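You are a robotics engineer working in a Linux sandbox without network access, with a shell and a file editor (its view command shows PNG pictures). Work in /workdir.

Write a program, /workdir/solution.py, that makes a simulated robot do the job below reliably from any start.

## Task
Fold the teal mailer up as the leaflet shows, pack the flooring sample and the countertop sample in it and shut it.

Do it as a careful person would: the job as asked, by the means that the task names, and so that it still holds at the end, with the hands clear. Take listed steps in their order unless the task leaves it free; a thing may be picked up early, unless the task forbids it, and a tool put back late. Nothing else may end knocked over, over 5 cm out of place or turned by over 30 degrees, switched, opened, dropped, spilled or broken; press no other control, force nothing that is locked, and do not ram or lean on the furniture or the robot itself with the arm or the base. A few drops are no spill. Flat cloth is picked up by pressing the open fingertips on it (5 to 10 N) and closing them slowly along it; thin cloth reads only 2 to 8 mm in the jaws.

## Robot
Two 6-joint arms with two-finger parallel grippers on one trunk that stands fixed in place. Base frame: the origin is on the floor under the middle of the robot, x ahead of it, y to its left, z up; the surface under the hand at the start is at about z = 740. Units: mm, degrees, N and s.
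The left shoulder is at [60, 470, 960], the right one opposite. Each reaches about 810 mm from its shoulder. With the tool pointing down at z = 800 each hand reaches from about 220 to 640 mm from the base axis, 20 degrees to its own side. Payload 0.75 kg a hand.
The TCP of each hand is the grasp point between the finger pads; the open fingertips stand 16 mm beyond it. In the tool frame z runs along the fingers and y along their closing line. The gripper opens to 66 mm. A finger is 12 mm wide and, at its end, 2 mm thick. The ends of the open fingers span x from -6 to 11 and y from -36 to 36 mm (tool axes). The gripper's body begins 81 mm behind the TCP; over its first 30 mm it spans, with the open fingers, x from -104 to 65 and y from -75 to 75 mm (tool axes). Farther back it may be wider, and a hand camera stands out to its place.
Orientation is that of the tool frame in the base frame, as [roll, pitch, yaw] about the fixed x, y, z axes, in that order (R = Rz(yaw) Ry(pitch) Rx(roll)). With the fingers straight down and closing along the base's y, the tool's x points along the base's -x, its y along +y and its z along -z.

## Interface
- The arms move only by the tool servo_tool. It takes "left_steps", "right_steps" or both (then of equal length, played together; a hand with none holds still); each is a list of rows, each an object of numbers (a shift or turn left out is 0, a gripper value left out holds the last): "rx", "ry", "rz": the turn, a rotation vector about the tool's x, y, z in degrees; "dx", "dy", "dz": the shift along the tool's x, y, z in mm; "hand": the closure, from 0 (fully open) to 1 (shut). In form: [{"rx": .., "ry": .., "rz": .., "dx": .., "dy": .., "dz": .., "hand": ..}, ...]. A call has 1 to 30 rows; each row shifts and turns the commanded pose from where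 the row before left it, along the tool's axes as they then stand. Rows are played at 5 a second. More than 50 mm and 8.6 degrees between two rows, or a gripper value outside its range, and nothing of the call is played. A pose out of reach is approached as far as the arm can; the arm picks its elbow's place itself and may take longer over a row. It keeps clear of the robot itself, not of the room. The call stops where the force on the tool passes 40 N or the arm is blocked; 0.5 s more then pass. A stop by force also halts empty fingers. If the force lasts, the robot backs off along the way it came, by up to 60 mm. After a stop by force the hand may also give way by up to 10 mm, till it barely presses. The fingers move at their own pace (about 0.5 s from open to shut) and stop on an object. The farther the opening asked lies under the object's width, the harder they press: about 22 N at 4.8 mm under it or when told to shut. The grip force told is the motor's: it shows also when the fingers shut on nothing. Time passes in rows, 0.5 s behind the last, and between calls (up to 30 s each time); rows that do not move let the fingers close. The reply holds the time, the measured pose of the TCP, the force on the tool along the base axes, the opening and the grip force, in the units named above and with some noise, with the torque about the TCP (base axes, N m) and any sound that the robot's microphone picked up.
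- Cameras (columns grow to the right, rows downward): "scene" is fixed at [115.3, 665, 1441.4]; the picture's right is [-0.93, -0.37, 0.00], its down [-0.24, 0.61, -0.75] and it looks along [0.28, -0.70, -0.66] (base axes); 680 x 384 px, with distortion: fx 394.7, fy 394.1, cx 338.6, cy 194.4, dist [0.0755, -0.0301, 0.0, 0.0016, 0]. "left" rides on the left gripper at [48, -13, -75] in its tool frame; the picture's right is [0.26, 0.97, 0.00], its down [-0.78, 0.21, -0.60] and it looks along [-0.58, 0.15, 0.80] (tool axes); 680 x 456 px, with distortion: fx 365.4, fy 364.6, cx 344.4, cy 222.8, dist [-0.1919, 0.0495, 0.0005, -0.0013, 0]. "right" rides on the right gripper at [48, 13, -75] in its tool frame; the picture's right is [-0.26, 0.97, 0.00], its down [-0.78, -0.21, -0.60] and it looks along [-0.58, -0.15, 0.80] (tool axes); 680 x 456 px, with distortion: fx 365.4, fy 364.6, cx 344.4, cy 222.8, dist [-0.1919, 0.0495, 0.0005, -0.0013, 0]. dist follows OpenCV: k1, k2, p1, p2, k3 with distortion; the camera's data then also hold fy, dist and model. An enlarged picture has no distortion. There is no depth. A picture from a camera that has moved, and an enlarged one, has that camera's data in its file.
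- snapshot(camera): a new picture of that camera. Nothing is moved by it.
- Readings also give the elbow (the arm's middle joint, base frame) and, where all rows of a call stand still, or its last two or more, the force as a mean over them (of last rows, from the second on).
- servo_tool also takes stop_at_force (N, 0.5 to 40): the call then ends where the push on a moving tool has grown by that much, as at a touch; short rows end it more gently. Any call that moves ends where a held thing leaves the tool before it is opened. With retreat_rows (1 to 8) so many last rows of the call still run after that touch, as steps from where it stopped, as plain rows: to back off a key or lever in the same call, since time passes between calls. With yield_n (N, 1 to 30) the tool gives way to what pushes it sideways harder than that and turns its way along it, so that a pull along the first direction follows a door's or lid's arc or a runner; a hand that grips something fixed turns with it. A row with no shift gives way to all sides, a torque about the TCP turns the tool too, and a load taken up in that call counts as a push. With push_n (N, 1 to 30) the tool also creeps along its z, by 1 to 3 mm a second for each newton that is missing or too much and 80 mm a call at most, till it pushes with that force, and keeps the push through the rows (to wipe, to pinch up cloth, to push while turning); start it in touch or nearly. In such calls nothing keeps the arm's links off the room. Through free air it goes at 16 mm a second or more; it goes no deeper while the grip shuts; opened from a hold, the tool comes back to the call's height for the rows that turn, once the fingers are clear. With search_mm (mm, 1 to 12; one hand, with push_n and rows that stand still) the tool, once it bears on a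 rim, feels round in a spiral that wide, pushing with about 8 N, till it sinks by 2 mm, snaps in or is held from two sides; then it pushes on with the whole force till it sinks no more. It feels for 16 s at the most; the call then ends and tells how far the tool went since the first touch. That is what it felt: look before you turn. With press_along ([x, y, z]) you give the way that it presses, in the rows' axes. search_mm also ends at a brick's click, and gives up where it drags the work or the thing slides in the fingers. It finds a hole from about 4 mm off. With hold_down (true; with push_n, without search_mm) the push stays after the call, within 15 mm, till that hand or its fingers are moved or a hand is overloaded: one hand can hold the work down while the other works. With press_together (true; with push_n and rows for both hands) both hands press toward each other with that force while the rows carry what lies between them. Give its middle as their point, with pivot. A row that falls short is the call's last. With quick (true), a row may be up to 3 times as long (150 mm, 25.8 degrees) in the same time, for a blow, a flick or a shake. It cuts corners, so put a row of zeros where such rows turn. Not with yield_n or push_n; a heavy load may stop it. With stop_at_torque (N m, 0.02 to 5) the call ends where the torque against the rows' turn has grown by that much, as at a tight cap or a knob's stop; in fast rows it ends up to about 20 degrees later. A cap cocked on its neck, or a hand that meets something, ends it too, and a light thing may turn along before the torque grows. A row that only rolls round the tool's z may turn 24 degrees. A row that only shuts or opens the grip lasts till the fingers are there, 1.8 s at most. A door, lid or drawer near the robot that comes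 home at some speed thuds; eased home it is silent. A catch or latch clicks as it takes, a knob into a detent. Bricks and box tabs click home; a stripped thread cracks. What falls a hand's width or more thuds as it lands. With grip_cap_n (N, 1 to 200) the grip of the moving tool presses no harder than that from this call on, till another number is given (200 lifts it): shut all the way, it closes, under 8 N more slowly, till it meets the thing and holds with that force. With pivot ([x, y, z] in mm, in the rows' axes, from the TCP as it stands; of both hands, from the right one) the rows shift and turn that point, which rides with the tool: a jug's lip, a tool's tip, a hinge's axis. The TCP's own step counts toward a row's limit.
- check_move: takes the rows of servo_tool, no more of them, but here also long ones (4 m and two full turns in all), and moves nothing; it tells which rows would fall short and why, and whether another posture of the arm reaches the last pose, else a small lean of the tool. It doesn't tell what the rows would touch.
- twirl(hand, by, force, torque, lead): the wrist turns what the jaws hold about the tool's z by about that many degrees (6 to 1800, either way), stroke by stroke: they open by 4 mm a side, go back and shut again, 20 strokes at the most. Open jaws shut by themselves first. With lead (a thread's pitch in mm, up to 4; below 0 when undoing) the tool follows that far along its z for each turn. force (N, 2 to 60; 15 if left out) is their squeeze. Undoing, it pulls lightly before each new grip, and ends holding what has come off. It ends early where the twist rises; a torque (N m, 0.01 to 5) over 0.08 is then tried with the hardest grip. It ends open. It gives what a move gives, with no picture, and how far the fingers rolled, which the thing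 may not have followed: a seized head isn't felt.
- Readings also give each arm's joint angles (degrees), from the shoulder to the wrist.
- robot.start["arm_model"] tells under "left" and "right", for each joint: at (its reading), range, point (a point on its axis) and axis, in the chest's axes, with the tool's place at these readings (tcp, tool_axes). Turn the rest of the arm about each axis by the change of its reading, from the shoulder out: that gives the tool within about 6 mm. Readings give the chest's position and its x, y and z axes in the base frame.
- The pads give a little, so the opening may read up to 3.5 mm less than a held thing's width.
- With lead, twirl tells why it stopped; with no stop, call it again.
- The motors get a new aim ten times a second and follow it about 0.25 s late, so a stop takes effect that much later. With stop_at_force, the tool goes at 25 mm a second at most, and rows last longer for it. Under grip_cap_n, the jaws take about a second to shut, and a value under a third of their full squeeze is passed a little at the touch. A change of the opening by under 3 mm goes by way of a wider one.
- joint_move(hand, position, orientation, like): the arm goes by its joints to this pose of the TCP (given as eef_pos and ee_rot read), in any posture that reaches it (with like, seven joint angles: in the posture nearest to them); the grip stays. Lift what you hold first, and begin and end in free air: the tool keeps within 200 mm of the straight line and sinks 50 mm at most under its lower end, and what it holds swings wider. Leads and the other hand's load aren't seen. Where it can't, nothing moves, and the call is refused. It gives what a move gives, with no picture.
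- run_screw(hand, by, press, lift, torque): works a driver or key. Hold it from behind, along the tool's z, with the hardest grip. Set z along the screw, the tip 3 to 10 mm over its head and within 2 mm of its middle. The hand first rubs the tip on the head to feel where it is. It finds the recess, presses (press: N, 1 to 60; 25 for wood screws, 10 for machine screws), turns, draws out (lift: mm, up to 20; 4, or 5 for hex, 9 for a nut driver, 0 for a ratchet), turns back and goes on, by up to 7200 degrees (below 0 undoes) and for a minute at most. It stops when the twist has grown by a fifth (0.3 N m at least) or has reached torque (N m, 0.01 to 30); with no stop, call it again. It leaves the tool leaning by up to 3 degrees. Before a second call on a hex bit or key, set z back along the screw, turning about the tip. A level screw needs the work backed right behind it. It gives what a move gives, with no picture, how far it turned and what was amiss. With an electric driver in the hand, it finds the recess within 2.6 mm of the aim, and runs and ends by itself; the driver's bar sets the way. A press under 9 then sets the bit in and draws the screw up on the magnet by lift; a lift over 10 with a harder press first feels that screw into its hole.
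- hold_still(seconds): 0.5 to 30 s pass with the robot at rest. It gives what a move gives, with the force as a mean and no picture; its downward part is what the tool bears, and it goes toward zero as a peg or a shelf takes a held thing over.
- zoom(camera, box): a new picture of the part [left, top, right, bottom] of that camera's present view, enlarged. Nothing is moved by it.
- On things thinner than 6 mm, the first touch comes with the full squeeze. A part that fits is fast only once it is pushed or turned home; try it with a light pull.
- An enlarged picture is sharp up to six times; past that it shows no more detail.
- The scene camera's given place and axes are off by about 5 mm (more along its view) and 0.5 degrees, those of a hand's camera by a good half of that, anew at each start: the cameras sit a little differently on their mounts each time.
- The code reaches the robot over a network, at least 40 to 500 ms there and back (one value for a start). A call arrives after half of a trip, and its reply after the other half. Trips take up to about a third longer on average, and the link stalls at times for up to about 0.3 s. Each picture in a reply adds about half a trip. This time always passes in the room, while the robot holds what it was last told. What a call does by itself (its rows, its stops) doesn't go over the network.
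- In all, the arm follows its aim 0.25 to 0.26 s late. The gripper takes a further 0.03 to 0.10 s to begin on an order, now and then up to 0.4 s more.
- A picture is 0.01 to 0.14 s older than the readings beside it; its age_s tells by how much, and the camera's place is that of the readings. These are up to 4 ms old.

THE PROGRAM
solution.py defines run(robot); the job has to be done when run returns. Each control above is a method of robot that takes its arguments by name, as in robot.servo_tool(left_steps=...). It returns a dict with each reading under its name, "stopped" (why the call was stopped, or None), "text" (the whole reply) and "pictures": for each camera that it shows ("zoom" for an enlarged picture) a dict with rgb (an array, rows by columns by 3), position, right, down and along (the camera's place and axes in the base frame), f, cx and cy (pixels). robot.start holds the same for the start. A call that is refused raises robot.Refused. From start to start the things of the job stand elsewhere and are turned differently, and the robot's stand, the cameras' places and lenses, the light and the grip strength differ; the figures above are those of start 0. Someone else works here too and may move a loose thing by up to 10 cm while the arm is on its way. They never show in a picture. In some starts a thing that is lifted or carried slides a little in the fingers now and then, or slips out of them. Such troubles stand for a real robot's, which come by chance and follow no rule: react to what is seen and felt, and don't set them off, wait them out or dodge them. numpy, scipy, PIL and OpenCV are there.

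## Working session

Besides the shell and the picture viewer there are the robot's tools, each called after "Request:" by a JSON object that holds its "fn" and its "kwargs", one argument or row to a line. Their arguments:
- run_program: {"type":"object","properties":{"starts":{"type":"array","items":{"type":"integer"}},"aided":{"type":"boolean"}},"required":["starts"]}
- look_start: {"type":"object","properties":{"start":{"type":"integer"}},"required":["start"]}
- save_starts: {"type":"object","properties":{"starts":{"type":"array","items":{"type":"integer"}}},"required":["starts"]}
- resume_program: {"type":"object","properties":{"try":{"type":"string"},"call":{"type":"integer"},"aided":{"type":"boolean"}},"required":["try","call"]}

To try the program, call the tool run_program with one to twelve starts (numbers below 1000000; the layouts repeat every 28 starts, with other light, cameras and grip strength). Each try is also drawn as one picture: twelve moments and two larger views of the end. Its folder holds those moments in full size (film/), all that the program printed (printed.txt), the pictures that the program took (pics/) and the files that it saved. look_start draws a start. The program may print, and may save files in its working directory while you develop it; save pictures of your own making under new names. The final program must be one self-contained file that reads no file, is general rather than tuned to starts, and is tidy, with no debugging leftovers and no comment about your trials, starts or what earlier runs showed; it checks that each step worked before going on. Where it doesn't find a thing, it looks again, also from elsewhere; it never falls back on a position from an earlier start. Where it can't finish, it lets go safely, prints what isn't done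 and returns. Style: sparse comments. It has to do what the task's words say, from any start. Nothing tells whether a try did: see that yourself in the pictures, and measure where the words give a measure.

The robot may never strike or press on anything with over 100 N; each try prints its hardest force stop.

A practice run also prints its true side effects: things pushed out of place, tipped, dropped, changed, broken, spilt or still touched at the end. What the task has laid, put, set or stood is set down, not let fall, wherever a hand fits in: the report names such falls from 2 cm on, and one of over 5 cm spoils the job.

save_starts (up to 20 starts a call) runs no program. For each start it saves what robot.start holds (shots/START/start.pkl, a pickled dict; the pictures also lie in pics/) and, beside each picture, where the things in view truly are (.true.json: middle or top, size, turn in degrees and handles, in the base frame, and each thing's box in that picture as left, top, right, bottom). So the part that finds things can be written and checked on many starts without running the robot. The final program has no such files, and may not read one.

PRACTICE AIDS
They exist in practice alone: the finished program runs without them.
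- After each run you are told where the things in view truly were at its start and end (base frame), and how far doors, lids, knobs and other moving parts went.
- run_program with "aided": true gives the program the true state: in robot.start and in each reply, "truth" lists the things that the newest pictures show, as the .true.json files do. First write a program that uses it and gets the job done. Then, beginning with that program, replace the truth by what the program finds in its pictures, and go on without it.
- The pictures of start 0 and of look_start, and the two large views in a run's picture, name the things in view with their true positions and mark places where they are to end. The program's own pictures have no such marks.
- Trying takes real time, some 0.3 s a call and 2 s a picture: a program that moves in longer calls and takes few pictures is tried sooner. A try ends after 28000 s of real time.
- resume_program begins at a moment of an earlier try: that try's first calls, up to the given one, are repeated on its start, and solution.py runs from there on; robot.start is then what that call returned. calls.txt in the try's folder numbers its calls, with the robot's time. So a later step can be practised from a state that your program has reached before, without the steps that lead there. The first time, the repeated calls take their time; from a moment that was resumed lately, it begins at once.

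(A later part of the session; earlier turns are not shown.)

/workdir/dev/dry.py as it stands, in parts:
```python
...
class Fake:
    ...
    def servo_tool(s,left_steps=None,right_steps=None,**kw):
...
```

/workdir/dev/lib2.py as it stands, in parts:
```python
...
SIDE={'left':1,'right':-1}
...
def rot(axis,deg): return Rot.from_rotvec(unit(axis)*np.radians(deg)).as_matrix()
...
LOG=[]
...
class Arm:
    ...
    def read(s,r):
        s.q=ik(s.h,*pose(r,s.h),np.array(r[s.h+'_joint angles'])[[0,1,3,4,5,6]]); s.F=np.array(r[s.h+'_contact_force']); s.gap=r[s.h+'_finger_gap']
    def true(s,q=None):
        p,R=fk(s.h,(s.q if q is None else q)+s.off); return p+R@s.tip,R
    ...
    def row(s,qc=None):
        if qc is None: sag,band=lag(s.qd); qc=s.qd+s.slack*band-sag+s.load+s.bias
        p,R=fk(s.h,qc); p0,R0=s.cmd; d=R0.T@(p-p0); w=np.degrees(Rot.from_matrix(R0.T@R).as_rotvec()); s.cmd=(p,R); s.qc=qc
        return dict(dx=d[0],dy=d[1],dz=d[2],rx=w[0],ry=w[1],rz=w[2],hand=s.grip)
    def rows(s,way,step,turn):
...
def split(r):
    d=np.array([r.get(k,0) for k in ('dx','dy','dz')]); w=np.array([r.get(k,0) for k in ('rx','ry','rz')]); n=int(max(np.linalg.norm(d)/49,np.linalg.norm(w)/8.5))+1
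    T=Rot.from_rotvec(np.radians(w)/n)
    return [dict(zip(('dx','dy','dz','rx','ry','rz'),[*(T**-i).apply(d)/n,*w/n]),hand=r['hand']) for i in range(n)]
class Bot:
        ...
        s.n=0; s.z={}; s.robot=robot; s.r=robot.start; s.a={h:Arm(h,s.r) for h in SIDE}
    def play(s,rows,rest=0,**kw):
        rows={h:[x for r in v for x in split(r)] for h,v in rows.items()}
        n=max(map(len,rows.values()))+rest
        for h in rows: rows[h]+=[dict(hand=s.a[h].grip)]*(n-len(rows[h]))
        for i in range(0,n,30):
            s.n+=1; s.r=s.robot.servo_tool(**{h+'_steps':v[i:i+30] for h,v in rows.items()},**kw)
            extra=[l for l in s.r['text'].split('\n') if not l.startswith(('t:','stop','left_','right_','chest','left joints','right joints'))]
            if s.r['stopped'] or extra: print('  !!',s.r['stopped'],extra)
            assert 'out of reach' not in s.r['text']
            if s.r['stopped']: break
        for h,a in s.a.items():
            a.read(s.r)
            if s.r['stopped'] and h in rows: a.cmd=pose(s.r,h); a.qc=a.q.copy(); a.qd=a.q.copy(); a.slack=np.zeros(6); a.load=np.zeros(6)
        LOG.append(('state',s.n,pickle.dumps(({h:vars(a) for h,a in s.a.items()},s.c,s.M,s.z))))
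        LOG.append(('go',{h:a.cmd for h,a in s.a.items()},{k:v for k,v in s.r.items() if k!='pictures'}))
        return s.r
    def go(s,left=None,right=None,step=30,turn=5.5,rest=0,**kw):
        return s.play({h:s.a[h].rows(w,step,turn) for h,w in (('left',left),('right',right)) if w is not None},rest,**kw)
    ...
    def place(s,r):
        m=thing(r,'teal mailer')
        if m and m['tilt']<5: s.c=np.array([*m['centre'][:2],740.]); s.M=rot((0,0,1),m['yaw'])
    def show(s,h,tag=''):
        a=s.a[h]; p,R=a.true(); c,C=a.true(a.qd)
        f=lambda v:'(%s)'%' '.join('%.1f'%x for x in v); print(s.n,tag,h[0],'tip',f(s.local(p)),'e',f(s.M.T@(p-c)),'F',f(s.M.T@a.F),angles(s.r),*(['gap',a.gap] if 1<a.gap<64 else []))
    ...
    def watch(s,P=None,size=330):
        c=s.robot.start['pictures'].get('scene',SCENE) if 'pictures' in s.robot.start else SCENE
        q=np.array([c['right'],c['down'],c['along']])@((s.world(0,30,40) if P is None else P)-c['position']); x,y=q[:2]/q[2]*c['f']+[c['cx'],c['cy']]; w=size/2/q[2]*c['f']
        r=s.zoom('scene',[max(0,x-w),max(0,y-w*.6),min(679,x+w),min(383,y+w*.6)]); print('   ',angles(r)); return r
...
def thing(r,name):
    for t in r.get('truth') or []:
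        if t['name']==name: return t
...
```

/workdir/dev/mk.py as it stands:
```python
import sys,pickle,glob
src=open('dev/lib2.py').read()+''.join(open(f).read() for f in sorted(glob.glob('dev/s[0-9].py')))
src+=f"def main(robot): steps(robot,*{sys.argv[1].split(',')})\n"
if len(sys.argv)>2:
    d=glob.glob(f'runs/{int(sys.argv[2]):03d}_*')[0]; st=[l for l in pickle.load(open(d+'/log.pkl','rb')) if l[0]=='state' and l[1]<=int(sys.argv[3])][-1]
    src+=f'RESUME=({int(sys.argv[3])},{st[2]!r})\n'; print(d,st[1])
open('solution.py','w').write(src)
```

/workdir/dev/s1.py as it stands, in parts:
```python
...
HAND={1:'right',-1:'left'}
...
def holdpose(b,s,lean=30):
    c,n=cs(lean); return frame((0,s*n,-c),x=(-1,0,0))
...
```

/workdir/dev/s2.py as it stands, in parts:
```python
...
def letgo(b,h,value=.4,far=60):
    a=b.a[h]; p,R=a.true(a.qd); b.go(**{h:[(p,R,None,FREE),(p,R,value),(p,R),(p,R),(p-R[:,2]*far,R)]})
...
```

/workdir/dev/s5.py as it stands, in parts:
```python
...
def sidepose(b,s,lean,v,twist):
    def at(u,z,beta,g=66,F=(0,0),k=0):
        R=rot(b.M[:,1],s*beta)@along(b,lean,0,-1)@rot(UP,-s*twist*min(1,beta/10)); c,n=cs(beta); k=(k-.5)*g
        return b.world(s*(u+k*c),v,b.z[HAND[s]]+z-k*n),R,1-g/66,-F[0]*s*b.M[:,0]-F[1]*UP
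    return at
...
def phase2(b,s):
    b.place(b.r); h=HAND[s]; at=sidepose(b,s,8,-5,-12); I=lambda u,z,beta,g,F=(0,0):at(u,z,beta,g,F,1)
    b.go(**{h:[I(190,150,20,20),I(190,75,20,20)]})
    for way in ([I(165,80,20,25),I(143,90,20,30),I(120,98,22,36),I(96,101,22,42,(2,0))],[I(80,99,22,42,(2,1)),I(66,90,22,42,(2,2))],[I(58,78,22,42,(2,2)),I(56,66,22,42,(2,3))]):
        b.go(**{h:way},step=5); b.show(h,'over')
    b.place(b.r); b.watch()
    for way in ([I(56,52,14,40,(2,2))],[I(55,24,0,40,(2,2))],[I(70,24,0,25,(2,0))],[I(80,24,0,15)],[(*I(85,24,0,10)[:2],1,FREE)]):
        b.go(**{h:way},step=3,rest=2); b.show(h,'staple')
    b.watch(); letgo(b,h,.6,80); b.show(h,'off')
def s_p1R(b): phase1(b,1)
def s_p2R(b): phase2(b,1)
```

View /workdir/dev/t.png

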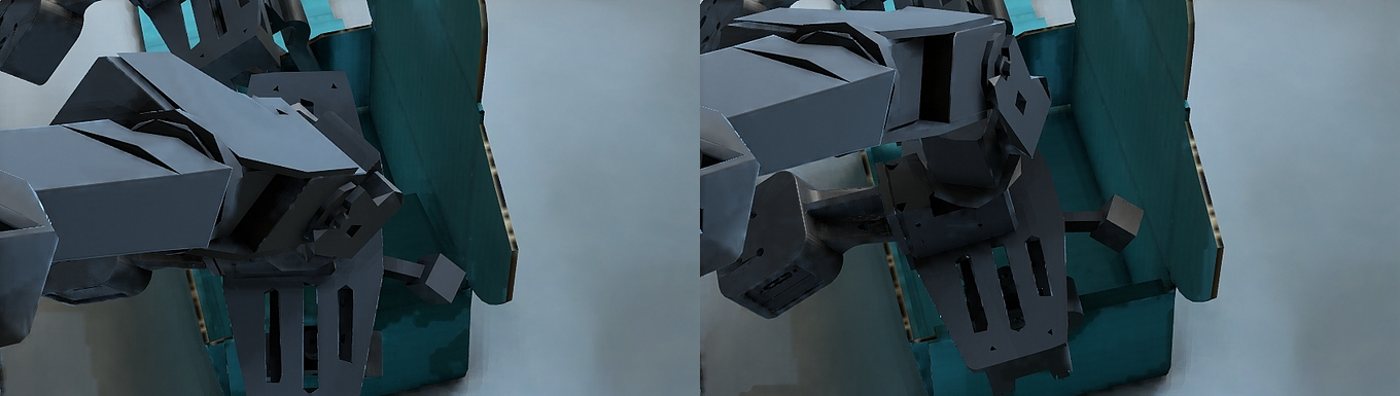

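```bash
cd /workdir
cat > dev/s9.py <<'E'
def wiggle(b,h,tag):
    a=b.a[h]; p,R=a.true(a.qd); o=[]
    for d in ((12,12,-15),(-12,-12,15),(0,0,0)):
        b.go(**{h:[(p+d,R)]},step=8); o.append(a.true()[0]-a.true(a.qd)[0])
    print(tag,np.mean(o[:2],0),'dq',np.round((a.q-a.qd)*10))
def s_sync(b):
    h='right'; a=b.a[h]
    for P,d in (((340,-80,860),(0,0,-30)),((420,-250,840),(0,30,0)),((300,-20,880),(0,0,30))):
        P=np.array(P,float); R=holdpose(b,1,15)
        b.go(right=[(P,R,0)]); wiggle(b,h,'plain')
        b.go(right=[(P+d,R,0)],stop_at_force=.5,step=5); print(b.r['stopped'],b.r['right_eef_pos']); wiggle(b,h,'stop')
        p,Rc=a.cmd; t=b.r['t']; q=b.r['right_eef_pos']
        b.r=b.robot.joint_move(hand=h,position=list(map(float,p)),orientation=list(map(float,Rot.from_matrix(Rc).as_euler('xyz',degrees=True))),like=b.r['right_joint angles']); b.n+=1
        print('jm',b.r['t']-t,p,q,b.r['right_eef_pos'],b.r['text'].split('\n')[-1]); a.read(b.r); wiggle(b,h,'jm')
E
python3 dev/mk.py sync
```

```text
(no output)
```

Request:
{"fn": "run_program", "kwargs": {
  "starts": [4],
  "aided": true
}}

```text
start 4: the program ran to its end; ended at 55 s after 36 calls; force stops 0; side effects: none; picture: runs/054_start4/film.png
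truly, at the start (base frame, mm): teal mailer middle [339.0, 38.0, 741.0], turned -89.0 degrees; flooring sample middle [428.0, -337.0, 748.0], turned 99.0 degrees; teal mailer inside top [343.0, 38.0, 743.0], turned -89.0 degrees; countertop sample middle [332.0, 350.0, 748.0], turned 54.0 degrees; teal mailer left back ear middle [425.0, 155.0, 741.0], turned to 0.0 degrees (shut 90.0, open 0.0); teal mailer left wall top middle [337.0, 200.0, 741.0], turned to 0.0 degrees (shut 90.0, open 0.0); teal mailer left inner wall middle [336.0, 235.0, 741.0], turned to 0.0 degrees (shut 90.0, open 0.0); teal mailer left outer wall middle [337.0, 164.0, 741.0], turned to -0.0 degrees (shut 90.0, open 0.0); teal mailer left lid wing middle [514.0, 147.0, 741.0], turned to 0.0 degrees (shut 90.0, open 0.0); teal mailer right wall top middle [341.0, -124.0, 741.0], turned to 0.0 degrees (shut 90.0, open 0.0); teal mailer back wall middle [428.0, 40.0, 741.0], turned to -0.0 degrees (shut 90.0, open 0.0); teal mailer right outer wall middle [341.0, -88.0, 741.0], turned to -0.0 degrees (shut 90.0, open 0.0); teal mailer right inner wall middle [342.0, -159.0, 741.0], turned to 0.0 degrees (shut 90.0, open 0.0); teal mailer left front ear middle [250.0, 152.0, 741.0], turned to -0.0 degrees (shut 90.0, open 0.0); teal mailer lid middle [515.0, 41.0, 741.0], turned to -0.0 degrees (shut 90.0, open 0.0); teal mailer right front ear middle [253.0, -78.0, 741.0], turned to -0.0 degrees (shut 90.0, open 0.0)
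truly, at the end (base frame, mm): teal mailer middle [339.0, 38.0, 741.0], turned -89.0 degrees; flooring sample middle [428.0, -337.0, 748.0], turned 99.0 degrees; teal mailer inside top [343.0, 38.0, 743.0], turned -89.0 degrees; countertop sample middle [332.0, 350.0, 748.0], turned 54.0 degrees; teal mailer right outer wall middle [341.0, -88.0, 741.0], turned to -0.0 degrees (shut 90.0, open 0.0); teal mailer right front ear middle [253.0, -78.0, 741.0], turned to -0.0 degrees (shut 90.0, open 0.0); teal mailer front wall middle [250.0, 37.0, 741.0], turned to 0.0 degrees (shut 90.0, open 0.0); teal mailer right wall top middle [341.0, -124.0, 741.0], turned to 0.0 degrees (shut 90.0, open 0.0); teal mailer right back ear middle [428.0, -75.0, 741.0], turned to 0.0 degrees (shut 90.0, open 0.0); teal mailer back wall middle [428.0, 40.0, 741.0], turned to -0.0 degrees (shut 90.0, open 0.0); teal mailer right inner wall middle [342.0, -159.0, 741.0], turned to 0.0 degrees (shut 90.0, open 0.0); teal mailer left front ear middle [250.0, 152.0, 741.0], turned to -0.0 degrees (shut 90.0, open 0.0); teal mailer left outer wall middle [337.0, 164.0, 741.0], turned to -0.0 degrees (shut 90.0, open 0.0); teal mailer left back ear middle [425.0, 155.0, 741.0], turned to 0.0 degrees (shut 90.0, open 0.0); teal mailer left wall top middle [337.0, 200.0, 741.0], turned to 0.0 degrees (shut 90.0, open 0.0); teal mailer left inner wall middle [336.0, 235.0, 741.0], turned to 0.0 degrees (shut 90.0, open 0.0)
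truly, parts that move: teal mailer left back ear turns from 90 (shut) to 0 (open) degrees: 0 at the start, 0 to 0 on the way, 0 at the end; teal mailer left wall top turns from 90 (shut) to 0 (open) degrees: 0 at the start, 0 to 0 on the way, 0 at the end; teal mailer left inner wall turns from 90 (shut) to 0 (open) degrees: 0 at the start, 0 to 0 on the way, 0 at the end; teal mailer left outer wall turns from 90 (shut) to 0 (open) degrees: -0 at the start, -0 to -0 on the way, -0 at the end; teal mailer left lid wing turns from 90 (shut) to 0 (open) degrees: 0 at the start, 0 to 0 on the way, 0 at the end; teal mailer right wall top turns from 90 (shut) to 0 (open) degrees: 0 at the start, 0 to 0 on the way, 0 at the end; teal mailer back wall turns from 90 (shut) to 0 (open) degrees: -0 at the start, -0 to -0 on the way, -0 at the end; teal mailer right outer wall turns from 90 (shut) to 0 (open) degrees: -0 at the start, -0 to -0 on the way, -0 at the end
== sync from call 0
plain [1.3 1.  0.2] dq [ 0. -1. -1. -0. -8. -2.]
  !! stopped in row 1 (right hand): the force on the tool changed by as much as was asked; the commanded pose now lies on the row's line, as far along as the tool got []
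stopped in row 1 (right hand): the force on the tool changed by as much as was asked; the commanded pose now lies on the row's line, as far along as the tool got [345.7, -80.1, 881.3]
stop [2.9 3.  9.5] dq [ 1. -9. -5. -3. -3.  4.]
jm 0.9000000000000004 [350.8 -75.2 887.4] [348.6, -76.3, 892.0] [348.8, -76.7, 884.5] chest axes: [[1.0, 0.0, 0.0], [0.0, 1.0, 0.0], [0.0, 0.0, 1.0]]
jm [ 0.2 -0.  -1.1] dq [ 1. -0.  1. -2. -4.  1.]
plain [ 0.1 -0.4 -0.6] dq [-0.  1. -3. -2.  2.  1.]
  !! stopped in row 7 (right hand): the force on the tool changed by as much as was asked; the commanded pose now lies on the row's line, as far along as the tool got []
stopped in row 7 (right hand): the force on the tool changed by as much as was asked; the commanded pose now lies on the row's line, as far along as the tool got [425.0, -233.6, 857.8]
stop [3.  1.1 7.9] dq [ -1. -10.  -4.  -1.   2.   1.]
jm 0.9000000000000021 [ 430.5 -229.1  862.5] [428.6, -232.4, 867.5] [427.1, -231.6, 859.4] chest axes: [[1.0, 0.0, 0.0], [0.0, 1.0, 0.0], [0.0, 0.0, 1.0]]
jm [ 0.2 -0.2 -0.8] dq [-1.  0. -2.  1.  1.  1.]
plain [-0.1  0.1 -0.8] dq [-1.  2. -5. -1.  4.  0.]
  !! stopped in row 1 (right hand): the force on the tool changed by as much as was asked; the commanded pose now lies on the row's line, as far along as the tool got []
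stopped in row 1 (right hand): the force on the tool changed by as much as was asked; the commanded pose now lies on the row's line, as far along as the tool got [305.1, -20.9, 901.2]
stop [ 3.1  3.8 10.1] dq [-1. -7. -7.  1. -1. -4.]
jm 0.8999999999999986 [310.  -16.  908.1] [308.5, -17.3, 912.0] [308.9, -17.2, 905.5] chest axes: [[1.0, 0.0, 0.0], [0.0, 1.0, 0.0], [0.0, 0.0, 1.0]]
jm [ 0.2  0.3 -0.7] dq [ 1. -0. -1. -3. -1.  2.]
== end 36
real 54
```

```bash
cd /workdir
python3 - <<'E'
s=open('dev/lib2.py').read()
old=s[s.index("    def play(s,rows,rest=0,**kw):"):s.index("        LOG.append(('state'")]
new='''    def sync(s,h,cmd):
        s.n+=1; s.r=s.robot.joint_move(hand=h,position=cmd[0].tolist(),orientation=Rot.from_matrix(cmd[1]).as_euler('xyz',degrees=True).tolist(),like=s.r[h+'_joint angles'])
    def play(s,rows,rest=0,**kw):
        rows={h:[x for r in v for x in split(r)] for h,v in rows.items()}
        n=max(map(len,rows.values()))+rest; i=0
        for h in rows: rows[h]+=[dict(hand=s.a[h].grip,at=s.a[h].cmd)]*(n-len(rows[h]))
        while i<n:
            s.n+=1; s.r=s.robot.servo_tool(**{h+'_steps':[{k:x for k,x in r.items() if k!='at'} for r in v[i:i+30]] for h,v in rows.items()},**kw); stop=s.r['stopped']
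            extra=[l for l in s.r['text'].split('\\n') if not l.startswith(('t:','stop','left_','right_','chest','left joints','right joints'))]
            if stop or extra: print('  !!',s.n,stop,extra)
            assert 'out of reach' not in s.r['text']
            if not stop: i+=30
            elif 'held thing' in stop:
                i+=int(stop.split()[3])
                for h in rows: s.sync(h,rows[h][i-1]['at'])
            else:
                for h in rows:
                    a=s.a[h]; a.read(s.r); a.qd=a.q.copy(); a.slack=np.zeros(6); a.load=np.zeros(6); a.row(); s.sync(h,a.cmd)
                break
        for h,a in s.a.items(): a.read(s.r)
'''
s=s.replace(old,new).replace("rz=w[2],hand=s.grip)","rz=w[2],hand=s.grip,at=(p,R))").replace("hand=r['hand']) for i in range(n)]","hand=r['hand'],at=r['at']) for i in range(n)]")
open('dev/lib2.py','w').write(s)
s=open('dev/s5.py').read()
s=s.replace("""    b.place(b.r); b.watch()
    for way in ([I(56,52,14,40,(2,2))],[I(55,24,0,40,(2,2))],[I(70,24,0,25,(2,0))],[I(80,24,0,15)],[(*I(85,24,0,10)[:2],1,FREE)]):
        b.go(**{h:way},step=3,rest=2); b.show(h,'staple')
    b.watch(); letgo(b,h,.6,80); b.show(h,'off')
""","""def staple(b,s):
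    b.place(b.r); h=HAND[s]; at=sidepose(b,s,8,-5,-12); I=lambda u,z,beta,g,F=(0,0):at(u,z,beta,g,F,1)
    for way in ([I(56,52,14,40,(2,2))],[I(55,20,0,40,(2,2))],[I(70,18,0,25,(2,0))],[I(80,18,0,15)],[(*I(85,18,0,10)[:2],1,FREE)]):
        b.go(**{h:way},step=3,rest=2,grip_cap_n=200); b.show(h,'staple')
    b.watch(); letgo(b,h,.6,80); b.show(h,'off')
def s_stR(b): staple(b,1)
""")
open('dev/s5.py','w').write(s)
E
python3 dev/mk.py stR 53 193
```

```text
runs/053_start4 193
```

Request:
{"fn": "resume_program", "kwargs": {
  "try": "053_start4",
  "call": 193,
  "aided": true
}}

```text
start 4: the program ran to its end; ended at 435 s after 10 calls; force stops 0; side effects: mailer left back ear is still touched; mailer right inner is still touched; mailer left front ear is still touched; picture: runs/055_start4/film.png
truly, at the start (base frame, mm): teal mailer middle [339.0, 38.0, 741.0], turned -89.0 degrees; flooring sample middle [428.0, -337.0, 748.0], turned 99.0 degrees; teal mailer inside top [343.0, 38.0, 743.0], turned -89.0 degrees; countertop sample middle [332.0, 350.0, 748.0], turned 54.0 degrees; teal mailer left back ear middle [425.0, 155.0, 741.0], turned to 0.0 degrees (shut 90.0, open 0.0); teal mailer left wall top middle [337.0, 200.0, 741.0], turned to 0.0 degrees (shut 90.0, open 0.0); teal mailer left inner wall middle [336.0, 235.0, 741.0], turned to 0.0 degrees (shut 90.0, open 0.0); teal mailer left outer wall middle [337.0, 164.0, 741.0], turned to -0.0 degrees (shut 90.0, open 0.0); teal mailer left lid wing middle [514.0, 147.0, 741.0], turned to 0.0 degrees (shut 90.0, open 0.0); teal mailer right wall top middle [341.0, -124.0, 741.0], turned to 0.0 degrees (shut 90.0, open 0.0); teal mailer back wall middle [428.0,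 40.0, 741.0], turned to -0.0 degrees (shut 90.0, open 0.0); teal mailer right outer wall middle [341.0, -88.0, 741.0], turned to -0.0 degrees (shut 90.0, open 0.0); teal mailer right inner wall middle [342.0, -159.0, 741.0], turned to 0.0 degrees (shut 90.0, open 0.0); teal mailer left front ear middle [250.0, 152.0, 741.0], turned to -0.0 degrees (shut 90.0, open 0.0); teal mailer lid middle [515.0, 41.0, 741.0], turned to -0.0 degrees (shut 90.0, open 0.0); teal mailer right front ear middle [253.0, -78.0, 741.0], turned to -0.0 degrees (shut 90.0, open 0.0)
truly, at the end (base frame, mm): teal mailer middle [345.0, -4.0, 751.0], turned -88.0 degrees; flooring sample middle [428.0, -337.0, 748.0], turned 99.0 degrees; teal mailer inside top [349.0, -4.0, 752.0], turned -88.0 degrees; countertop sample middle [332.0, 350.0, 748.0], turned 54.0 degrees; teal mailer left back ear middle [374.0, 91.0, 774.0], turned to 86.9 degrees (shut 90.0, open 0.0); teal mailer right inner wall middle [348.0, -91.0, 830.0], turned to 63.6 degrees (shut 90.0, open 0.0); teal mailer right wall top middle [350.0, -124.0, 822.0], turned to 43.0 degrees (shut 90.0, open 0.0); teal mailer left outer wall middle [340.0, 122.0, 741.0], turned to 5.6 degrees (shut 90.0, open 0.0); teal mailer left front ear middle [305.0, 82.0, 776.0], turned to 102.1 degrees (shut 90.0, open 0.0); teal mailer right front ear middle [313.0, -92.0, 793.0], turned to 87.8 degrees (shut 90.0, open 0.0); teal mailer right outer wall middle [349.0, -111.0, 789.0], turned to 58.8 degrees (shut 90.0, open 0.0); teal mailer left wall top middle [338.0, 157.0, 742.0], turned to 0.7 degrees (shut 90.0, open 0.0); teal mailer right back ear middle [381.0, -89.0, 792.0], turned to 89.4 degrees (shut 90.0, open 0.0);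 teal mailer right lid wing middle [412.0, -95.0, 880.0], turned to 0.2 degrees (shut 90.0, open 0.0); teal mailer left lid wing middle [404.0, 116.0, 860.0], turned to 0.2 degrees (shut 90.0, open 0.0); teal mailer back wall middle [403.0, 2.0, 783.0], turned to 86.5 degrees (shut 90.0, open 0.0)
truly, parts that move: teal mailer left back ear turns from 90 (shut) to 0 (open) degrees: 0 at the start, 0 to 101.5 on the way, 86.9 at the end; teal mailer left wall top turns from 90 (shut) to 0 (open) degrees: 0 at the start, 0 to 0.9 on the way, 0.7 at the end; teal mailer left inner wall turns from 90 (shut) to 0 (open) degrees: 0 at the start, -0.1 to 0 on the way, -0.1 at the end; teal mailer left outer wall turns from 90 (shut) to 0 (open) degrees: -0 at the start, -0 to 5.9 on the way, 5.6 at the end; teal mailer left lid wing turns from 90 (shut) to 0 (open) degrees: 0 at the start, 0 to 0.2 on the way, 0.2 at the end; teal mailer right wall top turns from 90 (shut) to 0 (open) degrees: 0 at the start, -0.1 to 77.5 on the way, 43 at the end; teal mailer back wall turns from 90 (shut) to 0 (open) degrees: -0 at the start, -0 to 88.4 on the way, 86.5 at the end; teal mailer right outer wall turns from 90 (shut) to 0 (open) degrees: -0 at the start, -0 to 90.7 on the way, 58.8 at the end
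== stR from call 193
194 staple r tip (73.7 -1.4 45.3) e (-1.7 3.6 1.6) F (8.2 -5.4 4.3) M346,1,742/-87/0 bw=88 lbe=89 lfe=103 low=1 lwt=1 rbe=102 rfe=95 riw=41 row=91 rwt=77 gap 41.6
195 staple r tip (72.1 -0.9 18.2) e (-2.9 4.1 1.6) F (8.4 -4.5 4.6) M346,1,741/-87/0 bw=88 fw=82 lbe=89 lfe=103 low=1 lwt=1 rbe=97 rfe=94 riw=70 row=90 rwt=78 gap 40.0
  !! 196 stopped in row 4 (right hand): the held thing left the tool; the commanded pose is now the measured one []
198 staple r tip (80.0 -1.1 18.3) e (-2.5 3.9 3.7) F (-7.6 5.6 -1.7) M345,1,742/-88/0 bw=88 fw=82 lbe=89 lfe=104 low=1 lwt=1 rbe=91 rfe=89 riw=86 row=89 rwt=76 gap 25.6
  !! 199 stopped in row 4 (right hand): the held thing left the tool; the commanded pose is now the measured one []
200 staple r tip (86.0 -2.9 16.7) e (-1.5 2.1 2.1) F (-7.4 4.0 -2.0) M345,3,743/-89/1 bw=88 fw=82 lbe=90 lfe=103 low=1 lwt=1 rbe=90 rfe=90 riw=108 row=90 rwt=70 gap 15.3
201 staple r tip (87.2 -3.3 16.9) e (-2.8 1.7 2.3) F (-11.6 6.2 -0.2) M344,1,743/-89/1 bw=88 fw=82 lbe=89 lfe=102 low=1 lwt=1 rbe=90 rfe=90 riw=111 row=90 rwt=69 gap 8.4
    M344,1,743/-89/1 bw=88 fw=82 lbe=89 lfe=102 low=1 lwt=1 rbe=90 rfe=90 riw=111 row=90 rwt=69
203 off r tip (89.7 -17.0 91.9) e (-0.3 -0.9 -1.9) F (0.9 -0.6 -5.0) M344,-4,751/-88/6 bw=86 lbe=87 lfe=102 low=6 lwt=1 rbe=89 rfe=88 riw=64 row=64 rwt=43 gap 26.6
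== end 203
real 26
```

```bash
cd /workdir && sed -i 's/lean=15,end=144,slow=2.5); lift(b,.left.)$/lean=15,end=154,slow=2.5); lift(b,"left")/' dev/s4.py && cat dev/s4.py && python3 dev/mk.py pryF,foldF,dragC,earR,earL,pryIR,raise,p1R,p2R,stR 48 75 && grep -n "==" runs/049_start4/printed.txt
```

```text
def s_dragF(b): b.place(b.r); drag(b,(340,15),-62)
def s_dragC(b): b.place(b.r); drag(b,(335,0),-90)
def s_pryF(b): park(b,-1); pry(b,'front wall',21,12,20,3,10,-1,.6)
def s_foldF(b): hold(b,{-1:(-40,18)},23,35,holdpose); fold(b,'front wall',10,12,lean=15,end=154,slow=2.5); lift(b,"left")
def s_pryIR(b): park(b,-1); pry(b,'right inner wall',30,9)
def s_pryIL(b): pry(b,'left inner wall',30,9)
runs/048_start4 75
1:== pryF from call 75
4:== foldF from call 89
8:== dragC from call 102
12:== earR from call 123
20:== earL from call 135
28:== pryIR from call 148
31:== end 161
```

Request:
{"fn": "resume_program", "kwargs": {
  "try": "048_start4",
  "call": 75,
  "aided": true
}}

```text
start 4: the program ran to its end; ended at 451 s after 130 calls; force stops 5, the hardest at 43 N; side effects: mailer left back ear is still touched; mailer right inner is still touched; mailer left front ear is still touched; picture: runs/056_start4/film.png
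truly, at the start (base frame, mm): teal mailer middle [339.0, 38.0, 741.0], turned -89.0 degrees; flooring sample middle [428.0, -337.0, 748.0], turned 99.0 degrees; teal mailer inside top [343.0, 38.0, 743.0], turned -89.0 degrees; countertop sample middle [332.0, 350.0, 748.0], turned 54.0 degrees; teal mailer left back ear middle [425.0, 155.0, 741.0], turned to 0.0 degrees (shut 90.0, open 0.0); teal mailer left wall top middle [337.0, 200.0, 741.0], turned to 0.0 degrees (shut 90.0, open 0.0); teal mailer left inner wall middle [336.0, 235.0, 741.0], turned to 0.0 degrees (shut 90.0, open 0.0); teal mailer left outer wall middle [337.0, 164.0, 741.0], turned to -0.0 degrees (shut 90.0, open 0.0); teal mailer left lid wing middle [514.0, 147.0, 741.0], turned to 0.0 degrees (shut 90.0, open 0.0); teal mailer right wall top middle [341.0, -124.0, 741.0], turned to 0.0 degrees (shut 90.0, open 0.0); teal mailer back wall middle [428.0, 40.0, 741.0], turned to -0.0 degrees (shut 90.0, open 0.0); teal mailer right outer wall middle [341.0, -88.0, 741.0], turned to -0.0 degrees (shut 90.0, open 0.0); teal mailer right inner wall middle [342.0, -159.0, 741.0], turned to 0.0 degrees (shut 90.0, open 0.0); teal mailer left front ear middle [250.0, 152.0, 741.0], turned to -0.0 degrees (shut 90.0, open 0.0); teal mailer lid middle [515.0, 41.0, 741.0], turned to -0.0 degrees (shut 90.0, open 0.0); teal mailer right front ear middle [253.0, -78.0, 741.0], turned to -0.0 degrees (shut 90.0, open 0.0)
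truly, at the end (base frame, mm): teal mailer middle [355.0, 18.0, 750.0], turned -90.0 degrees; flooring sample middle [428.0, -337.0, 748.0], turned 99.0 degrees; teal mailer inside top [359.0, 18.0, 751.0], turned -90.0 degrees; countertop sample middle [332.0, 350.0, 748.0], turned 54.0 degrees; teal mailer left back ear middle [390.0, 109.0, 776.0], turned to 92.6 degrees (shut 90.0, open 0.0); teal mailer right inner wall middle [355.0, -93.0, 859.0], turned to 20.9 degrees (shut 90.0, open 0.0); teal mailer left outer wall middle [355.0, 143.0, 741.0], turned to 5.2 degrees (shut 90.0, open 0.0); teal mailer left front ear middle [320.0, 103.0, 775.0], turned to 107.2 degrees (shut 90.0, open 0.0); teal mailer right wall top middle [355.0, -95.0, 824.0], turned to 0.9 degrees (shut 90.0, open 0.0); teal mailer left wall top middle [355.0, 179.0, 742.0], turned to 0.7 degrees (shut 90.0, open 0.0); teal mailer right lid wing middle [425.0, -77.0, 878.0], turned to 0.3 degrees (shut 90.0, open 0.0); teal mailer back wall middle [415.0, 21.0, 782.0], turned to 83.6 degrees (shut 90.0, open 0.0); teal mailer right front ear middle [321.0, -65.0, 790.0], turned to 100.3 degrees (shut 90.0, open 0.0); teal mailer right outer wall middle [355.0, -85.0, 790.0], turned to 68.2 degrees (shut 90.0, open 0.0); teal mailer left lid wing middle [425.0, 134.0, 859.0], turned to 0.2 degrees (shut 90.0, open 0.0); teal mailer left inner wall middle [354.0, 214.0, 742.0], turned to -0.1 degrees (shut 90.0, open 0.0)
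truly, parts that move: teal mailer left back ear turns from 90 (shut) to 0 (open) degrees: 0 at the start, 0 to 108.7 on the way, 92.6 at the end; teal mailer left wall top turns from 90 (shut) to 0 (open) degrees: 0 at the start, 0 to 1.1 on the way, 0.7 at the end; teal mailer left inner wall turns from 90 (shut) to 0 (open) degrees: 0 at the start, -0.1 to 0 on the way, -0.1 at the end; teal mailer left outer wall turns from 90 (shut) to 0 (open) degrees: -0 at the start, -0 to 5.2 on the way, 5.2 at the end; teal mailer left lid wing turns from 90 (shut) to 0 (open) degrees: 0 at the start, 0 to 0.2 on the way, 0.2 at the end; teal mailer right wall top turns from 90 (shut) to 0 (open) degrees: 0 at the start, -9.4 to 14.3 on the way, 0.9 at the end; teal mailer back wall turns from 90 (shut) to 0 (open) degrees: -0 at the start, -0.2 to 84.4 on the way, 83.6 at the end; teal mailer right outer wall turns from 90 (shut) to 0 (open) degrees: -0 at the start, -0.2 to 93.8 on the way, 68.2 at the end
lfe=104 low=4 lwt=1 riw=13 rwt=1
== p2R from call 189
191 over r tip (112.1 -3.0 91.7) e (-3.4 2.0 1.8) F (5.1 -4.6 1.8) M345,2,743/-87/1 bw=84 lbe=89 lfe=103 low=1 lwt=1 rbe=102 rfe=89 riw=26 row=59 rwt=3 gap 41.4
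192 over r tip (83.3 -2.3 80.8) e (-2.2 2.7 1.8) F (4.9 -6.0 3.9) M345,2,742/-87/1 bw=84 lbe=89 lfe=103 low=1 lwt=1 rbe=102 rfe=89 riw=22 row=82 rwt=2 gap 41.6
  !! 193 stopped in row 6 (right hand): the force on the tool passed its limit at 40 N (the readings are from after the stop); the commanded pose is now the measured one []
194 over r tip (70.2 -0.6 80.0) e (1.2 0.2 -0.0) F (4.9 -3.6 5.6) M346,3,741/-87/0 bw=84 lbe=90 lfe=104 low=1 lwt=1 rbe=128 rfe=132 riw=9 row=93 rwt=3 gap 41.7
== stR from call 194
195 staple r tip (65.2 1.9 77.0) e (-10.2 6.9 33.0) F (17.3 -13.4 31.5) M349,7,741/-87/0 bw=84 lbe=91 lfe=104 low=1 lwt=1 rbe=144 rfe=148 riw=9 row=94 rwt=7 gap 40.2
  !! 196 stopped in row 2 (right hand): the force on the tool passed its limit at 40 N (the readings are from after the stop); the commanded pose is now the measured one []
197 staple r tip (65.7 3.3 77.5) e (1.1 -0.1 -0.1) F (3.1 -2.5 3.8) M350,8,741/-87/0 bw=84 lbe=91 lfe=104 lwt=1 rbe=128 rfe=133 riw=13 row=93 rwt=5 gap 40.5
  !! 198 stopped in row 16 (right hand): the force on the tool passed its limit at 40 N (the readings are from after the stop); the commanded pose is now the measured one []
199 staple r tip (64.5 4.3 73.9) e (1.2 0.2 -0.1) F (3.3 -1.7 3.5) M354,13,741/-88/0 bw=84 lbe=92 lfe=104 lwt=1 rbe=128 rfe=133 riw=12 row=93 rwt=5 gap 28.8
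  !! 200 stopped in row 18 (right hand): the force on the tool passed its limit at 40 N (the readings are from after the stop); the commanded pose is now the measured one []
201 staple r tip (72.0 5.1 57.4) e (-0.0 0.1 1.0) F (3.9 -2.4 0.1) M357,18,745/-89/2 bw=84 lbe=93 lfe=106 low=2 lwt=1 rbe=102 rfe=104 riw=16 row=85 rwt=-1 gap 16.9
  !! 202 stopped in row 16 (right hand): the force on the tool passed its limit at 43 N (the readings are from after the stop); the commanded pose is now the measured one []
203 staple r tip (76.8 5.7 51.0) e (1.1 0.0 -0.1) F (5.8 -3.7 1.0) M357,18,741/-88/0 bw=84 lbe=92 lfe=104 low=1 lwt=1 rbe=102 rfe=100 riw=11 row=89 rwt=-7 gap 3.1
    M357,18,741/-88/0 bw=84 lbe=92 lfe=104 low=1 lwt=1 rbe=102 rfe=100 riw=11 row=89 rwt=-7
205 off r tip (80.5 -10.0 128.5) e (-0.4 -0.6 -1.0) F (1.0 0.4 -5.6) M355,18,750/-90/5 bw=84 lbe=93 lfe=107 low=5 lwt=1 rfe=100 riw=21 row=68 rwt=1 gap 27.0
== end 205
real 526
```

```bash
cd /workdir && head -62 runs/056_start4/printed.txt
```

```text
== pryF from call 75
edge ref err [-1.9  4.4  2. ]
88 front wall 0 z -2.9 err -0.5 gap 65.2 ['9 g64.9', '16 g64.7', '23 g64.5'] M355,21,742/-62/0 fw=7 lbe=102 rbe=102
== foldF from call 88
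94 edge r tip (54.0 -121.6 -2.3) e (-1.0 -1.0 0.2) F (5.2 -14.5 14.4) M355,21,742/-62/0 fw=7 lbe=109 rbe=102
97 flat r tip (56.7 -4.4 22.2) e (1.7 4.5 -0.6) F (8.1 -18.0 17.4) M361,28,741/-59/0 fw=146 lbe=102 rbe=102 rfe=-24
99 front wall 5 flat 146 151 M361,29,741/-59/0 fw=89 lbe=102 rbe=102 rfe=-21
== dragC from call 100
107 drag M355,1,742/-79/0 fw=89 lbe=102 lwt=1 rbe=102 rfe=-21
115 drag M346,-2,742/-86/0 fw=89 lbe=102 lwt=1 rbe=102 rfe=-21
122 drag M343,-2,742/-88/0 fw=89 lbe=102 lwt=1 rbe=102 rfe=-21
== earR from call 122
126 wall l tip (-41.6 -58.6 40.6) e (0.1 -0.2 -0.4) F (-5.3 -4.4 10.4) M345,-3,742/-88/0 fw=84 lbe=102 lwt=1 rbe=102 rfe=-21 gap 2.2
128 ear r tip (109.9 -46.7 26.0) e (-2.6 3.9 0.4) F (7.8 -4.7 1.9) M346,-3,742/-88/0 fw=84 lbe=102 lwt=1 rbe=102 rfe=63 gap 37.0
129 ear r tip (74.5 -45.1 26.8) e (-6.4 2.0 1.3) F (6.7 -4.3 3.0) M346,-3,742/-88/0 fw=84 lbe=102 lwt=1 rbe=102 rfe=116 gap 44.1
130 ear r tip (61.5 -49.5 24.3) e (-1.7 3.3 -1.2) F (8.4 -3.9 2.8) M346,-3,742/-88/0 fw=84 lbe=102 lwt=1 rbe=102 rfe=141 gap 33.0
131 pinch r tip (54.3 -54.4 24.2) e (-0.7 3.1 -1.3) F (-3.4 4.1 -0.2) M347,-2,742/-88/0 fw=84 lbe=102 lwt=1 rbe=102 rfe=172 gap 6.9
132 done r tip (91.8 -43.7 94.0) e (-1.3 2.9 -1.5) F (0.1 -0.4 -5.9) M347,-2,742/-88/0 fw=84 lbe=102 lwt=1 rbe=102 rfe=100 gap 44.8
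    M347,-2,742/-88/0 fw=84 lbe=102 lwt=1 rbe=102 rfe=100
== earL from call 134
139 wall r tip (36.5 -58.6 38.5) e (0.1 -0.6 -0.5) F (2.8 -2.0 10.3) M349,-3,742/-88/0 fw=84 lbe=102 lwt=1 rbe=102 rfe=100 gap 2.1
141 ear l tip (-108.9 -46.0 27.9) e (3.5 4.6 0.1) F (-5.2 -5.2 2.0) M351,-4,742/-90/0 fw=85 lbe=102 lwt=1 rbe=102 rfe=100 gap 37.0
142 ear l tip (-75.0 -45.5 29.2) e (5.9 1.6 1.4) F (-7.6 -3.0 1.4) M351,-4,742/-90/0 fw=85 lbe=102 lwt=1 rbe=102 rfe=100 gap 43.6
143 ear l tip (-61.6 -49.4 26.7) e (1.5 3.4 -1.0) F (-8.2 -2.5 1.8) M351,-4,742/-90/0 fw=85 lbe=102 lwt=1 rbe=102 rfe=100 gap 32.9
144 pinch l tip (-58.5 -50.8 26.2) e (-3.5 6.7 -1.6) F (-8.6 2.5 3.2) M352,-5,742/-90/0 fw=85 lbe=102 lwt=1 rbe=102 rfe=100 gap 6.5
145 done l tip (-91.2 -42.0 97.9) e (1.9 4.6 0.1) F (-0.8 0.5 -6.4) M352,-5,742/-90/0 fw=85 lbe=102 lwt=1 rbe=102 rfe=100 gap 44.7
    M352,-5,742/-90/0 fw=85 lbe=102 lfe=101 lwt=1 rbe=102 rfe=100
== pryIR from call 147
edge ref err [-5.1  1.   2. ]
160 right inner wall 0 z -3.2 err 0.0 gap 65.1 ['11 g64.4', '18 g63.9', '29 g63.7'] M353,3,742/-90/0 fw=85 lfe=101 lwt=1 rbe=102 rfe=100 riw=10
== raise from call 160
173 pinch l tip (-90.2 88.6 38.1) e (-4.2 -1.0 -2.2) F (-7.5 -6.6 0.7) M354,4,742/-90/0 fw=85 lbe=86 lfe=101 lwt=1 rbe=102 rfe=87 gap 1.9
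175 raise l tip (-92.7 49.4 49.0) e (-2.4 0.6 -0.7) F (5.3 7.2 -1.6) M353,4,741/-89/0 bw=48 fw=85 lbe=86 lfe=101 lwt=1 rbe=102 rfe=87 gap 2.2
176 raise l tip (-95.4 44.5 48.7) e (-5.2 6.2 1.5) F (4.4 11.5 3.3) M351,5,741/-88/0 bw=48 fw=85 lbe=85 lfe=101 lwt=1 rbe=102 rfe=87 gap 2.0
179 press l tip (-93.4 35.5 47.3) e (-3.2 9.8 6.8) F (2.2 6.7 21.4) M349,1,742/-86/0 bw=54 fw=85 lbe=85 lfe=101 lwt=1 rbe=102 riw=10 gap 1.9
180 press l tip (-91.6 17.9 33.2) e (-1.4 2.4 2.5) F (-1.6 1.4 18.6) M348,1,745/-86/2 bw=83 fw=85 lbe=87 lfe=101 low=2 lwt=1 rbe=102 riw=10 gap 2.1
181 press l tip (-91.6 17.8 33.0) e (-1.3 5.3 6.7) F (0.9 3.3 22.9) M348,1,745/-86/2 bw=84 fw=85 lbe=87 lfe=101 low=3 lwt=1 rbe=102 riw=10 gap 2.1
== p1R from call 181
183 start r tip (201.7 -4.0 8.2) e (-2.0 1.0 -0.5) F (3.8 -4.4 3.1) M348,1,745/-86/2 bw=84 fw=85 lbe=87 lfe=102 low=3 lwt=1 rfe=87 riw=10
184 lift r tip (178.3 -3.1 32.2) e (-0.1 1.9 -1.4) F (-3.8 5.3 -5.3) M347,2,744/-87/2 bw=84 lbe=88 lfe=102 low=2 lwt=1 rbe=102 rfe=87 riw=22 row=3 rwt=8
185 lift r tip (151.2 -3.6 79.6) e (-1.5 1.4 -1.5) F (2.7 -0.8 -5.7) M347,2,746/-87/3 bw=84 lbe=89 lfe=103 low=3 lwt=1 rbe=102 rfe=87 riw=26 row=20 rwt=11
186 lift r tip (95.7 -2.8 118.6) e (-1.8 2.2 1.7) F (7.7 -5.4 1.1) M346,2,746/-87/3 bw=84 lbe=88 lfe=103 low=4 lwt=1 rbe=102 rfe=87 riw=21 row=59 rwt=8
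187 lift r tip (56.1 -3.7 124.7) e (-2.2 1.3 1.6) F (8.3 -6.1 0.1) M346,2,746/-87/3 bw=84 lbe=89 lfe=103 low=4 lwt=1 rfe=88 riw=19 row=82 rwt=7
189 up r tip (162.7 -2.3 157.4) e (-1.3 2.7 -0.7) F (0.5 -0.8 -6.2) M346,2,746/-87/3 bw=84 fw=86 lbe=89 lfe=104 low=4 lwt=1 riw=13 rwt=1
== p2R from call 189
191 over r tip (112.1 -3.0 91.7) e (-3.4 2.0 1.8) F (5.1 -4.6 1.8) M345,2,743/-87/1 bw=84 lbe=89 lfe=103 low=1 lwt=1 rbe=102 rfe=89 riw=26 row=59 rwt=3 gap 41.4
192 over r tip (83.3 -2.3 80.8) e (-2.2 2.7 1.8) F (4.9 -6.0 3.9) M345,2,742/-87/1 bw=84 lbe=89 lfe=103 low=1 lwt=1 rbe=102 rfe=89 riw=22 row=82 rwt=2 gap 41.6
  !! 193 stopped in row 6 (right hand): the force on the tool passed its limit at 40 N (the readings are from after the stop); the commanded pose is now the measured one []
194 over r tip (70.2 -0.6 80.0) e (1.2 0.2 -0.0) F (4.9 -3.6 5.6) M346,3,741/-87/0 bw=84 lbe=90 lfe=104 low=1 lwt=1 rbe=128 rfe=132 riw=9 row=93 rwt=3 gap 41.7
== stR from call 194
195 staple r tip (65.2 1.9 77.0) e (-10.2 6.9 33.0) F (17.3 -13.4 31.5) M349,7,741/-87/0 bw=84 lbe=91 lfe=104 low=1 lwt=1 rbe=144 rfe=148 riw=9 row=94 rwt=7 gap 40.2
  !! 196 stopped in row 2 (right hand): the force on the tool passed its limit at 40 N (the readings are from after the stop); the commanded pose is now the measured one []
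197 staple r tip (65.7 3.3 77.5) e (1.1 -0.1 -0.1) F (3.1 -2.5 3.8) M350,8,741/-87/0 bw=84 lbe=91 lfe=104 lwt=1 rbe=128 rfe=133 riw=13 row=93 rwt=5 gap 40.5
  !! 198 stopped in row 16 (right hand): the force on the tool passed its limit at 40 N (the readings are from after the stop); the commanded pose is now the measured one []
199 staple r tip (64.5 4.3 73.9) e (1.2 0.2 -0.1) F (3.3 -1.7 3.5) M354,13,741/-88/0 bw=84 lbe=92 lfe=104 lwt=1 rbe=128 rfe=133 riw=12 row=93 rwt=5 gap 28.8
  !! 200 stopped in row 18 (right hand): the force on the tool passed its limit at 40 N (the readings are from after the stop); the commanded pose is now the measured one []
201 staple r tip (72.0 5.1 57.4) e (-0.0 0.1 1.0) F (3.9 -2.4 0.1) M357,18,745/-89/2 bw=84 lbe=93 lfe=106 low=2 lwt=1 rbe=102 rfe=104 riw=16 row=85 rwt=-1 gap 16.9
  !! 202 stopped in row 16 (right hand): the force on the tool passed its limit at 43 N (the readings are from after the stop); the commanded pose is now the measured one []
203 staple r tip (76.8 5.7 51.0) e (1.1 0.0 -0.1) F (5.8 -3.7 1.0) M357,18,741/-88/0 bw=84 lbe=92 lfe=104 low=1 lwt=1 rbe=102 rfe=100 riw=11 row=89 rwt=-7 gap 3.1
    M357,18,741/-88/0 bw=84 lbe=92 lfe=104 low=1 lwt=1 rbe=102 rfe=100 riw=11 row=89 rwt=-7
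205 off r tip (80.5 -10.0 128.5) e (-0.4 -0.6 -1.0) F (1.0 0.4 -5.6) M355,18,750/-90/5 bw=84 lbe=93 lfe=107 low=5 lwt=1 rfe=100 riw=21 row=68 rwt=1 gap 27.0
== end 205
```

```bash
cd /workdir && python3 - <<'E'
import pickle,numpy as np
exec(open('dev/lib2.py').read())
L=pickle.load(open('runs/056_start4/log.pkl','rb'))
for i,l in enumerate(L):
    if l[0]=='state' and 100<=l[1]<=122:
        A,c,M=pickle.loads(l[2])[:3]; r=L[i+1][2]; m=thing(r,'teal mailer'); o=[]
        for h in SIDE:
            a=Arm.__new__(Arm); vars(a).update(A[h]); p=a.true()[0]
            o+=[rot((0,0,1),m['yaw']).T@(p-[*m['centre'][:2],740]),'e',p-a.true(a.qd)[0],'F',a.F]
        print(l[1],m['centre'],m['yaw'],*o)
E
```

```text
100 [361.0, 28.0, 742.0] -59.0 [-23.5   9.2  90.8] e [ 3.5 -1.5  0.8] F [ 0.1 -0.1 -4.4] [ 54.4 -88.2 107.4] e [ 2.4  2.7 -0.4] F [ 0.7  0.  -5.6]
101 [361.0, 28.0, 742.0] -59.0 [-124.7   35.5    4.6] e [ 0.6  0.  -2.4] F [0.3 0.5 2.7] [124.9  37.2   6. ] e [ 1.8  1.2 -1. ] F [2.5 2.  3.2]
102 [361.0, 28.0, 742.0] -59.0 [-124.9   35.4    3.1] e [ 0.4  0.1 -1.4] F [-3.4  2.5  6.1] [125.3  35.6   1. ] e [ 0.7  0.  -3.5] F [-2.8 -2.7  3.8]
103 [361.0, 28.0, 742.0] -59.0 [-124.5   35.4    2.9] e [ 0.6 -0.2  0.9] F [-5.   4.2 11.9] [125.6  35.4  -1.3] e [ 0.6 -0.3 -3.3] F [-3.6 -3.7  4. ]
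104 [361.0, 28.0, 742.0] -59.0 [-124.3   35.5    2.9] e [ 0.8 -0.3  0.9] F [-4.5  3.9 10.3] [125.8  35.8  -1.5] e [ 1.1 -0.3 -1. ] F [-10.2  -9.2   6.7]
105 [362.0, 28.0, 741.0] -59.0 [-124.9   34.8    2.8] e [ 0.1  0.2 -0.1] F [-2.3  1.1 16.5] [125.2  35.4  -1.9] e [ 0.4  0.3 -0.4] F [-1.2 -0.7 13.7]
106 [355.0, 1.0, 741.0] -79.0 [-115.4   40.6    2.8] e [ 2.1 -2.4  0. ] F [-4.6  2.7 11.7] [124.8  -2.5  -0.5] e [5.1 3.8 1.4] F [10.1  8.1  1.9]
107 [355.0, 1.0, 742.0] -79.0 [-116.4   42.4   91. ] e [ 3.8 -1.1  1. ] F [-0.2 -0.7 -4.9] [124.8  -5.3  88.9] e [ 2.3  3.3 -1.1] F [-0.7 -0.6 -4.9]
108 [355.0, 1.0, 742.0] -79.0 [-122.7   36.3    5.8] e [ 1.7 -2.  -1.2] F [ 0.9 -1.3  3.7] [124.1  37.2   7.1] e [2.  1.3 0.1] F [1.4 1.9 2.3]
109 [355.0, 1.0, 742.0] -79.0 [-123.1   36.3    3.3] e [ 1.6 -1.6 -1.2] F [-0.4 -1.3  3.9] [124.6  36.6   2.9] e [ 1.5  0.7 -1.6] F [-1.3 -0.8  3.3]
110 [355.0, 1.0, 742.0] -79.0 [-123.1   36.3    3. ] e [ 1.6 -1.6  1. ] F [-2.7  2.8  9. ] [124.7  36.5   0.7] e [ 1.4  0.5 -1.3] F [-2.  -1.2  2.7]
111 [355.0, 1.0, 742.0] -79.0 [-123.1   36.4    2.9] e [ 1.7 -1.6  0.9] F [-3.5  3.8  7.3] [124.6  36.2  -1. ] e [ 1.1  0.6 -0.5] F [-3.8 -3.   5.7]
112 [355.0, 1.0, 742.0] -79.0 [-123.1   36.5    2.9] e [ 1.8 -1.6  0.9] F [-3.4  2.2  8.3] [124.6  36.3  -1.1] e [1.2 0.6 1.9] F [-6.5 -6.6  9.2]
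113 [355.0, 1.0, 741.0] -79.0 [-123.    36.7    2.8] e [ 0.2  0.  -0.1] F [-7.7  3.9 16. ] [124.6  36.7  -1.4] e [ 0.4  0.1 -0.3] F [-5.3 -2.9 15.5]
114 [347.0, -2.0, 741.0] -86.0 [-122.2   36.2    2.7] e [ 2.8 -0.6 -0. ] F [-4.4  6.4 12.4] [123.2  22.2  -0.4] e [6.  1.2 1. ] F [9.7 7.  1.1]
115 [346.0, -2.0, 742.0] -86.0 [-120.2   37.1   91.7] e [ 2.9 -2.6  1.7] F [ 0.3  0.  -4.5] [122.5  19.3  88.4] e [ 2.1  1.7 -1.6] F [-1.3 -1.  -5.7]
116 [346.0, -2.0, 742.0] -86.0 [-123.4   37.7    7.7] e [ 2.8 -1.4  0.7] F [ 1.  -2.1  2.2] [123.3  37.5   5.4] e [ 2.3  1.8 -1.6] F [1.7 1.1 2.7]
117 [346.0, -2.0, 742.0] -86.0 [-123.6   37.5    3.9] e [ 2.6 -1.2 -0.6] F [ 0.4 -0.3  3.3] [123.6  37.3   3.1] e [ 2.2  1.5 -1.4] F [0.  0.6 2.7]
118 [346.0, -2.0, 742.0] -86.0 [-123.2   37.8    3.1] e [ 3.  -1.6  1.1] F [-0.7  0.4  5.7] [123.9  36.9  -0.1] e [ 1.8  1.2 -2.1] F [0.6 0.6 3.6]
119 [346.0, -2.0, 741.0] -86.0 [-123.2   37.9    3. ] e [ 3.1 -1.6  1. ] F [-1.1  0.7  7.3] [123.9  37.   -0.6] e [ 1.9  1.2 -0.1] F [-2.  -2.5  5.3]
120 [346.0, -2.0, 742.0] -86.0 [-123.2   38.1    2.8] e [ 0.2 -0.1 -0.2] F [-7.2  5.6 15.4] [123.7  37.3  -1.2] e [ 0.2  0.2 -0.6] F [-4.2 -2.6 14.2]
121 [343.0, -2.0, 741.0] -87.0 [-123.4   39.     2.8] e [2.4 0.1 0. ] F [ 3.4  0.6 10.1] [123.2  29.8  -0.4] e [6.9 0.2 0.8] F [9.5 4.2 1.9]
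122 [343.0, -2.0, 742.0] -88.0 [-121.2   37.7   90.1] e [ 3.3 -2.8  0.1] F [ 0.6  0.9 -4.9] [120.7  26.4  88.4] e [ 1.3  1.9 -1.6] F [-0.9 -1.6 -5.2]
```

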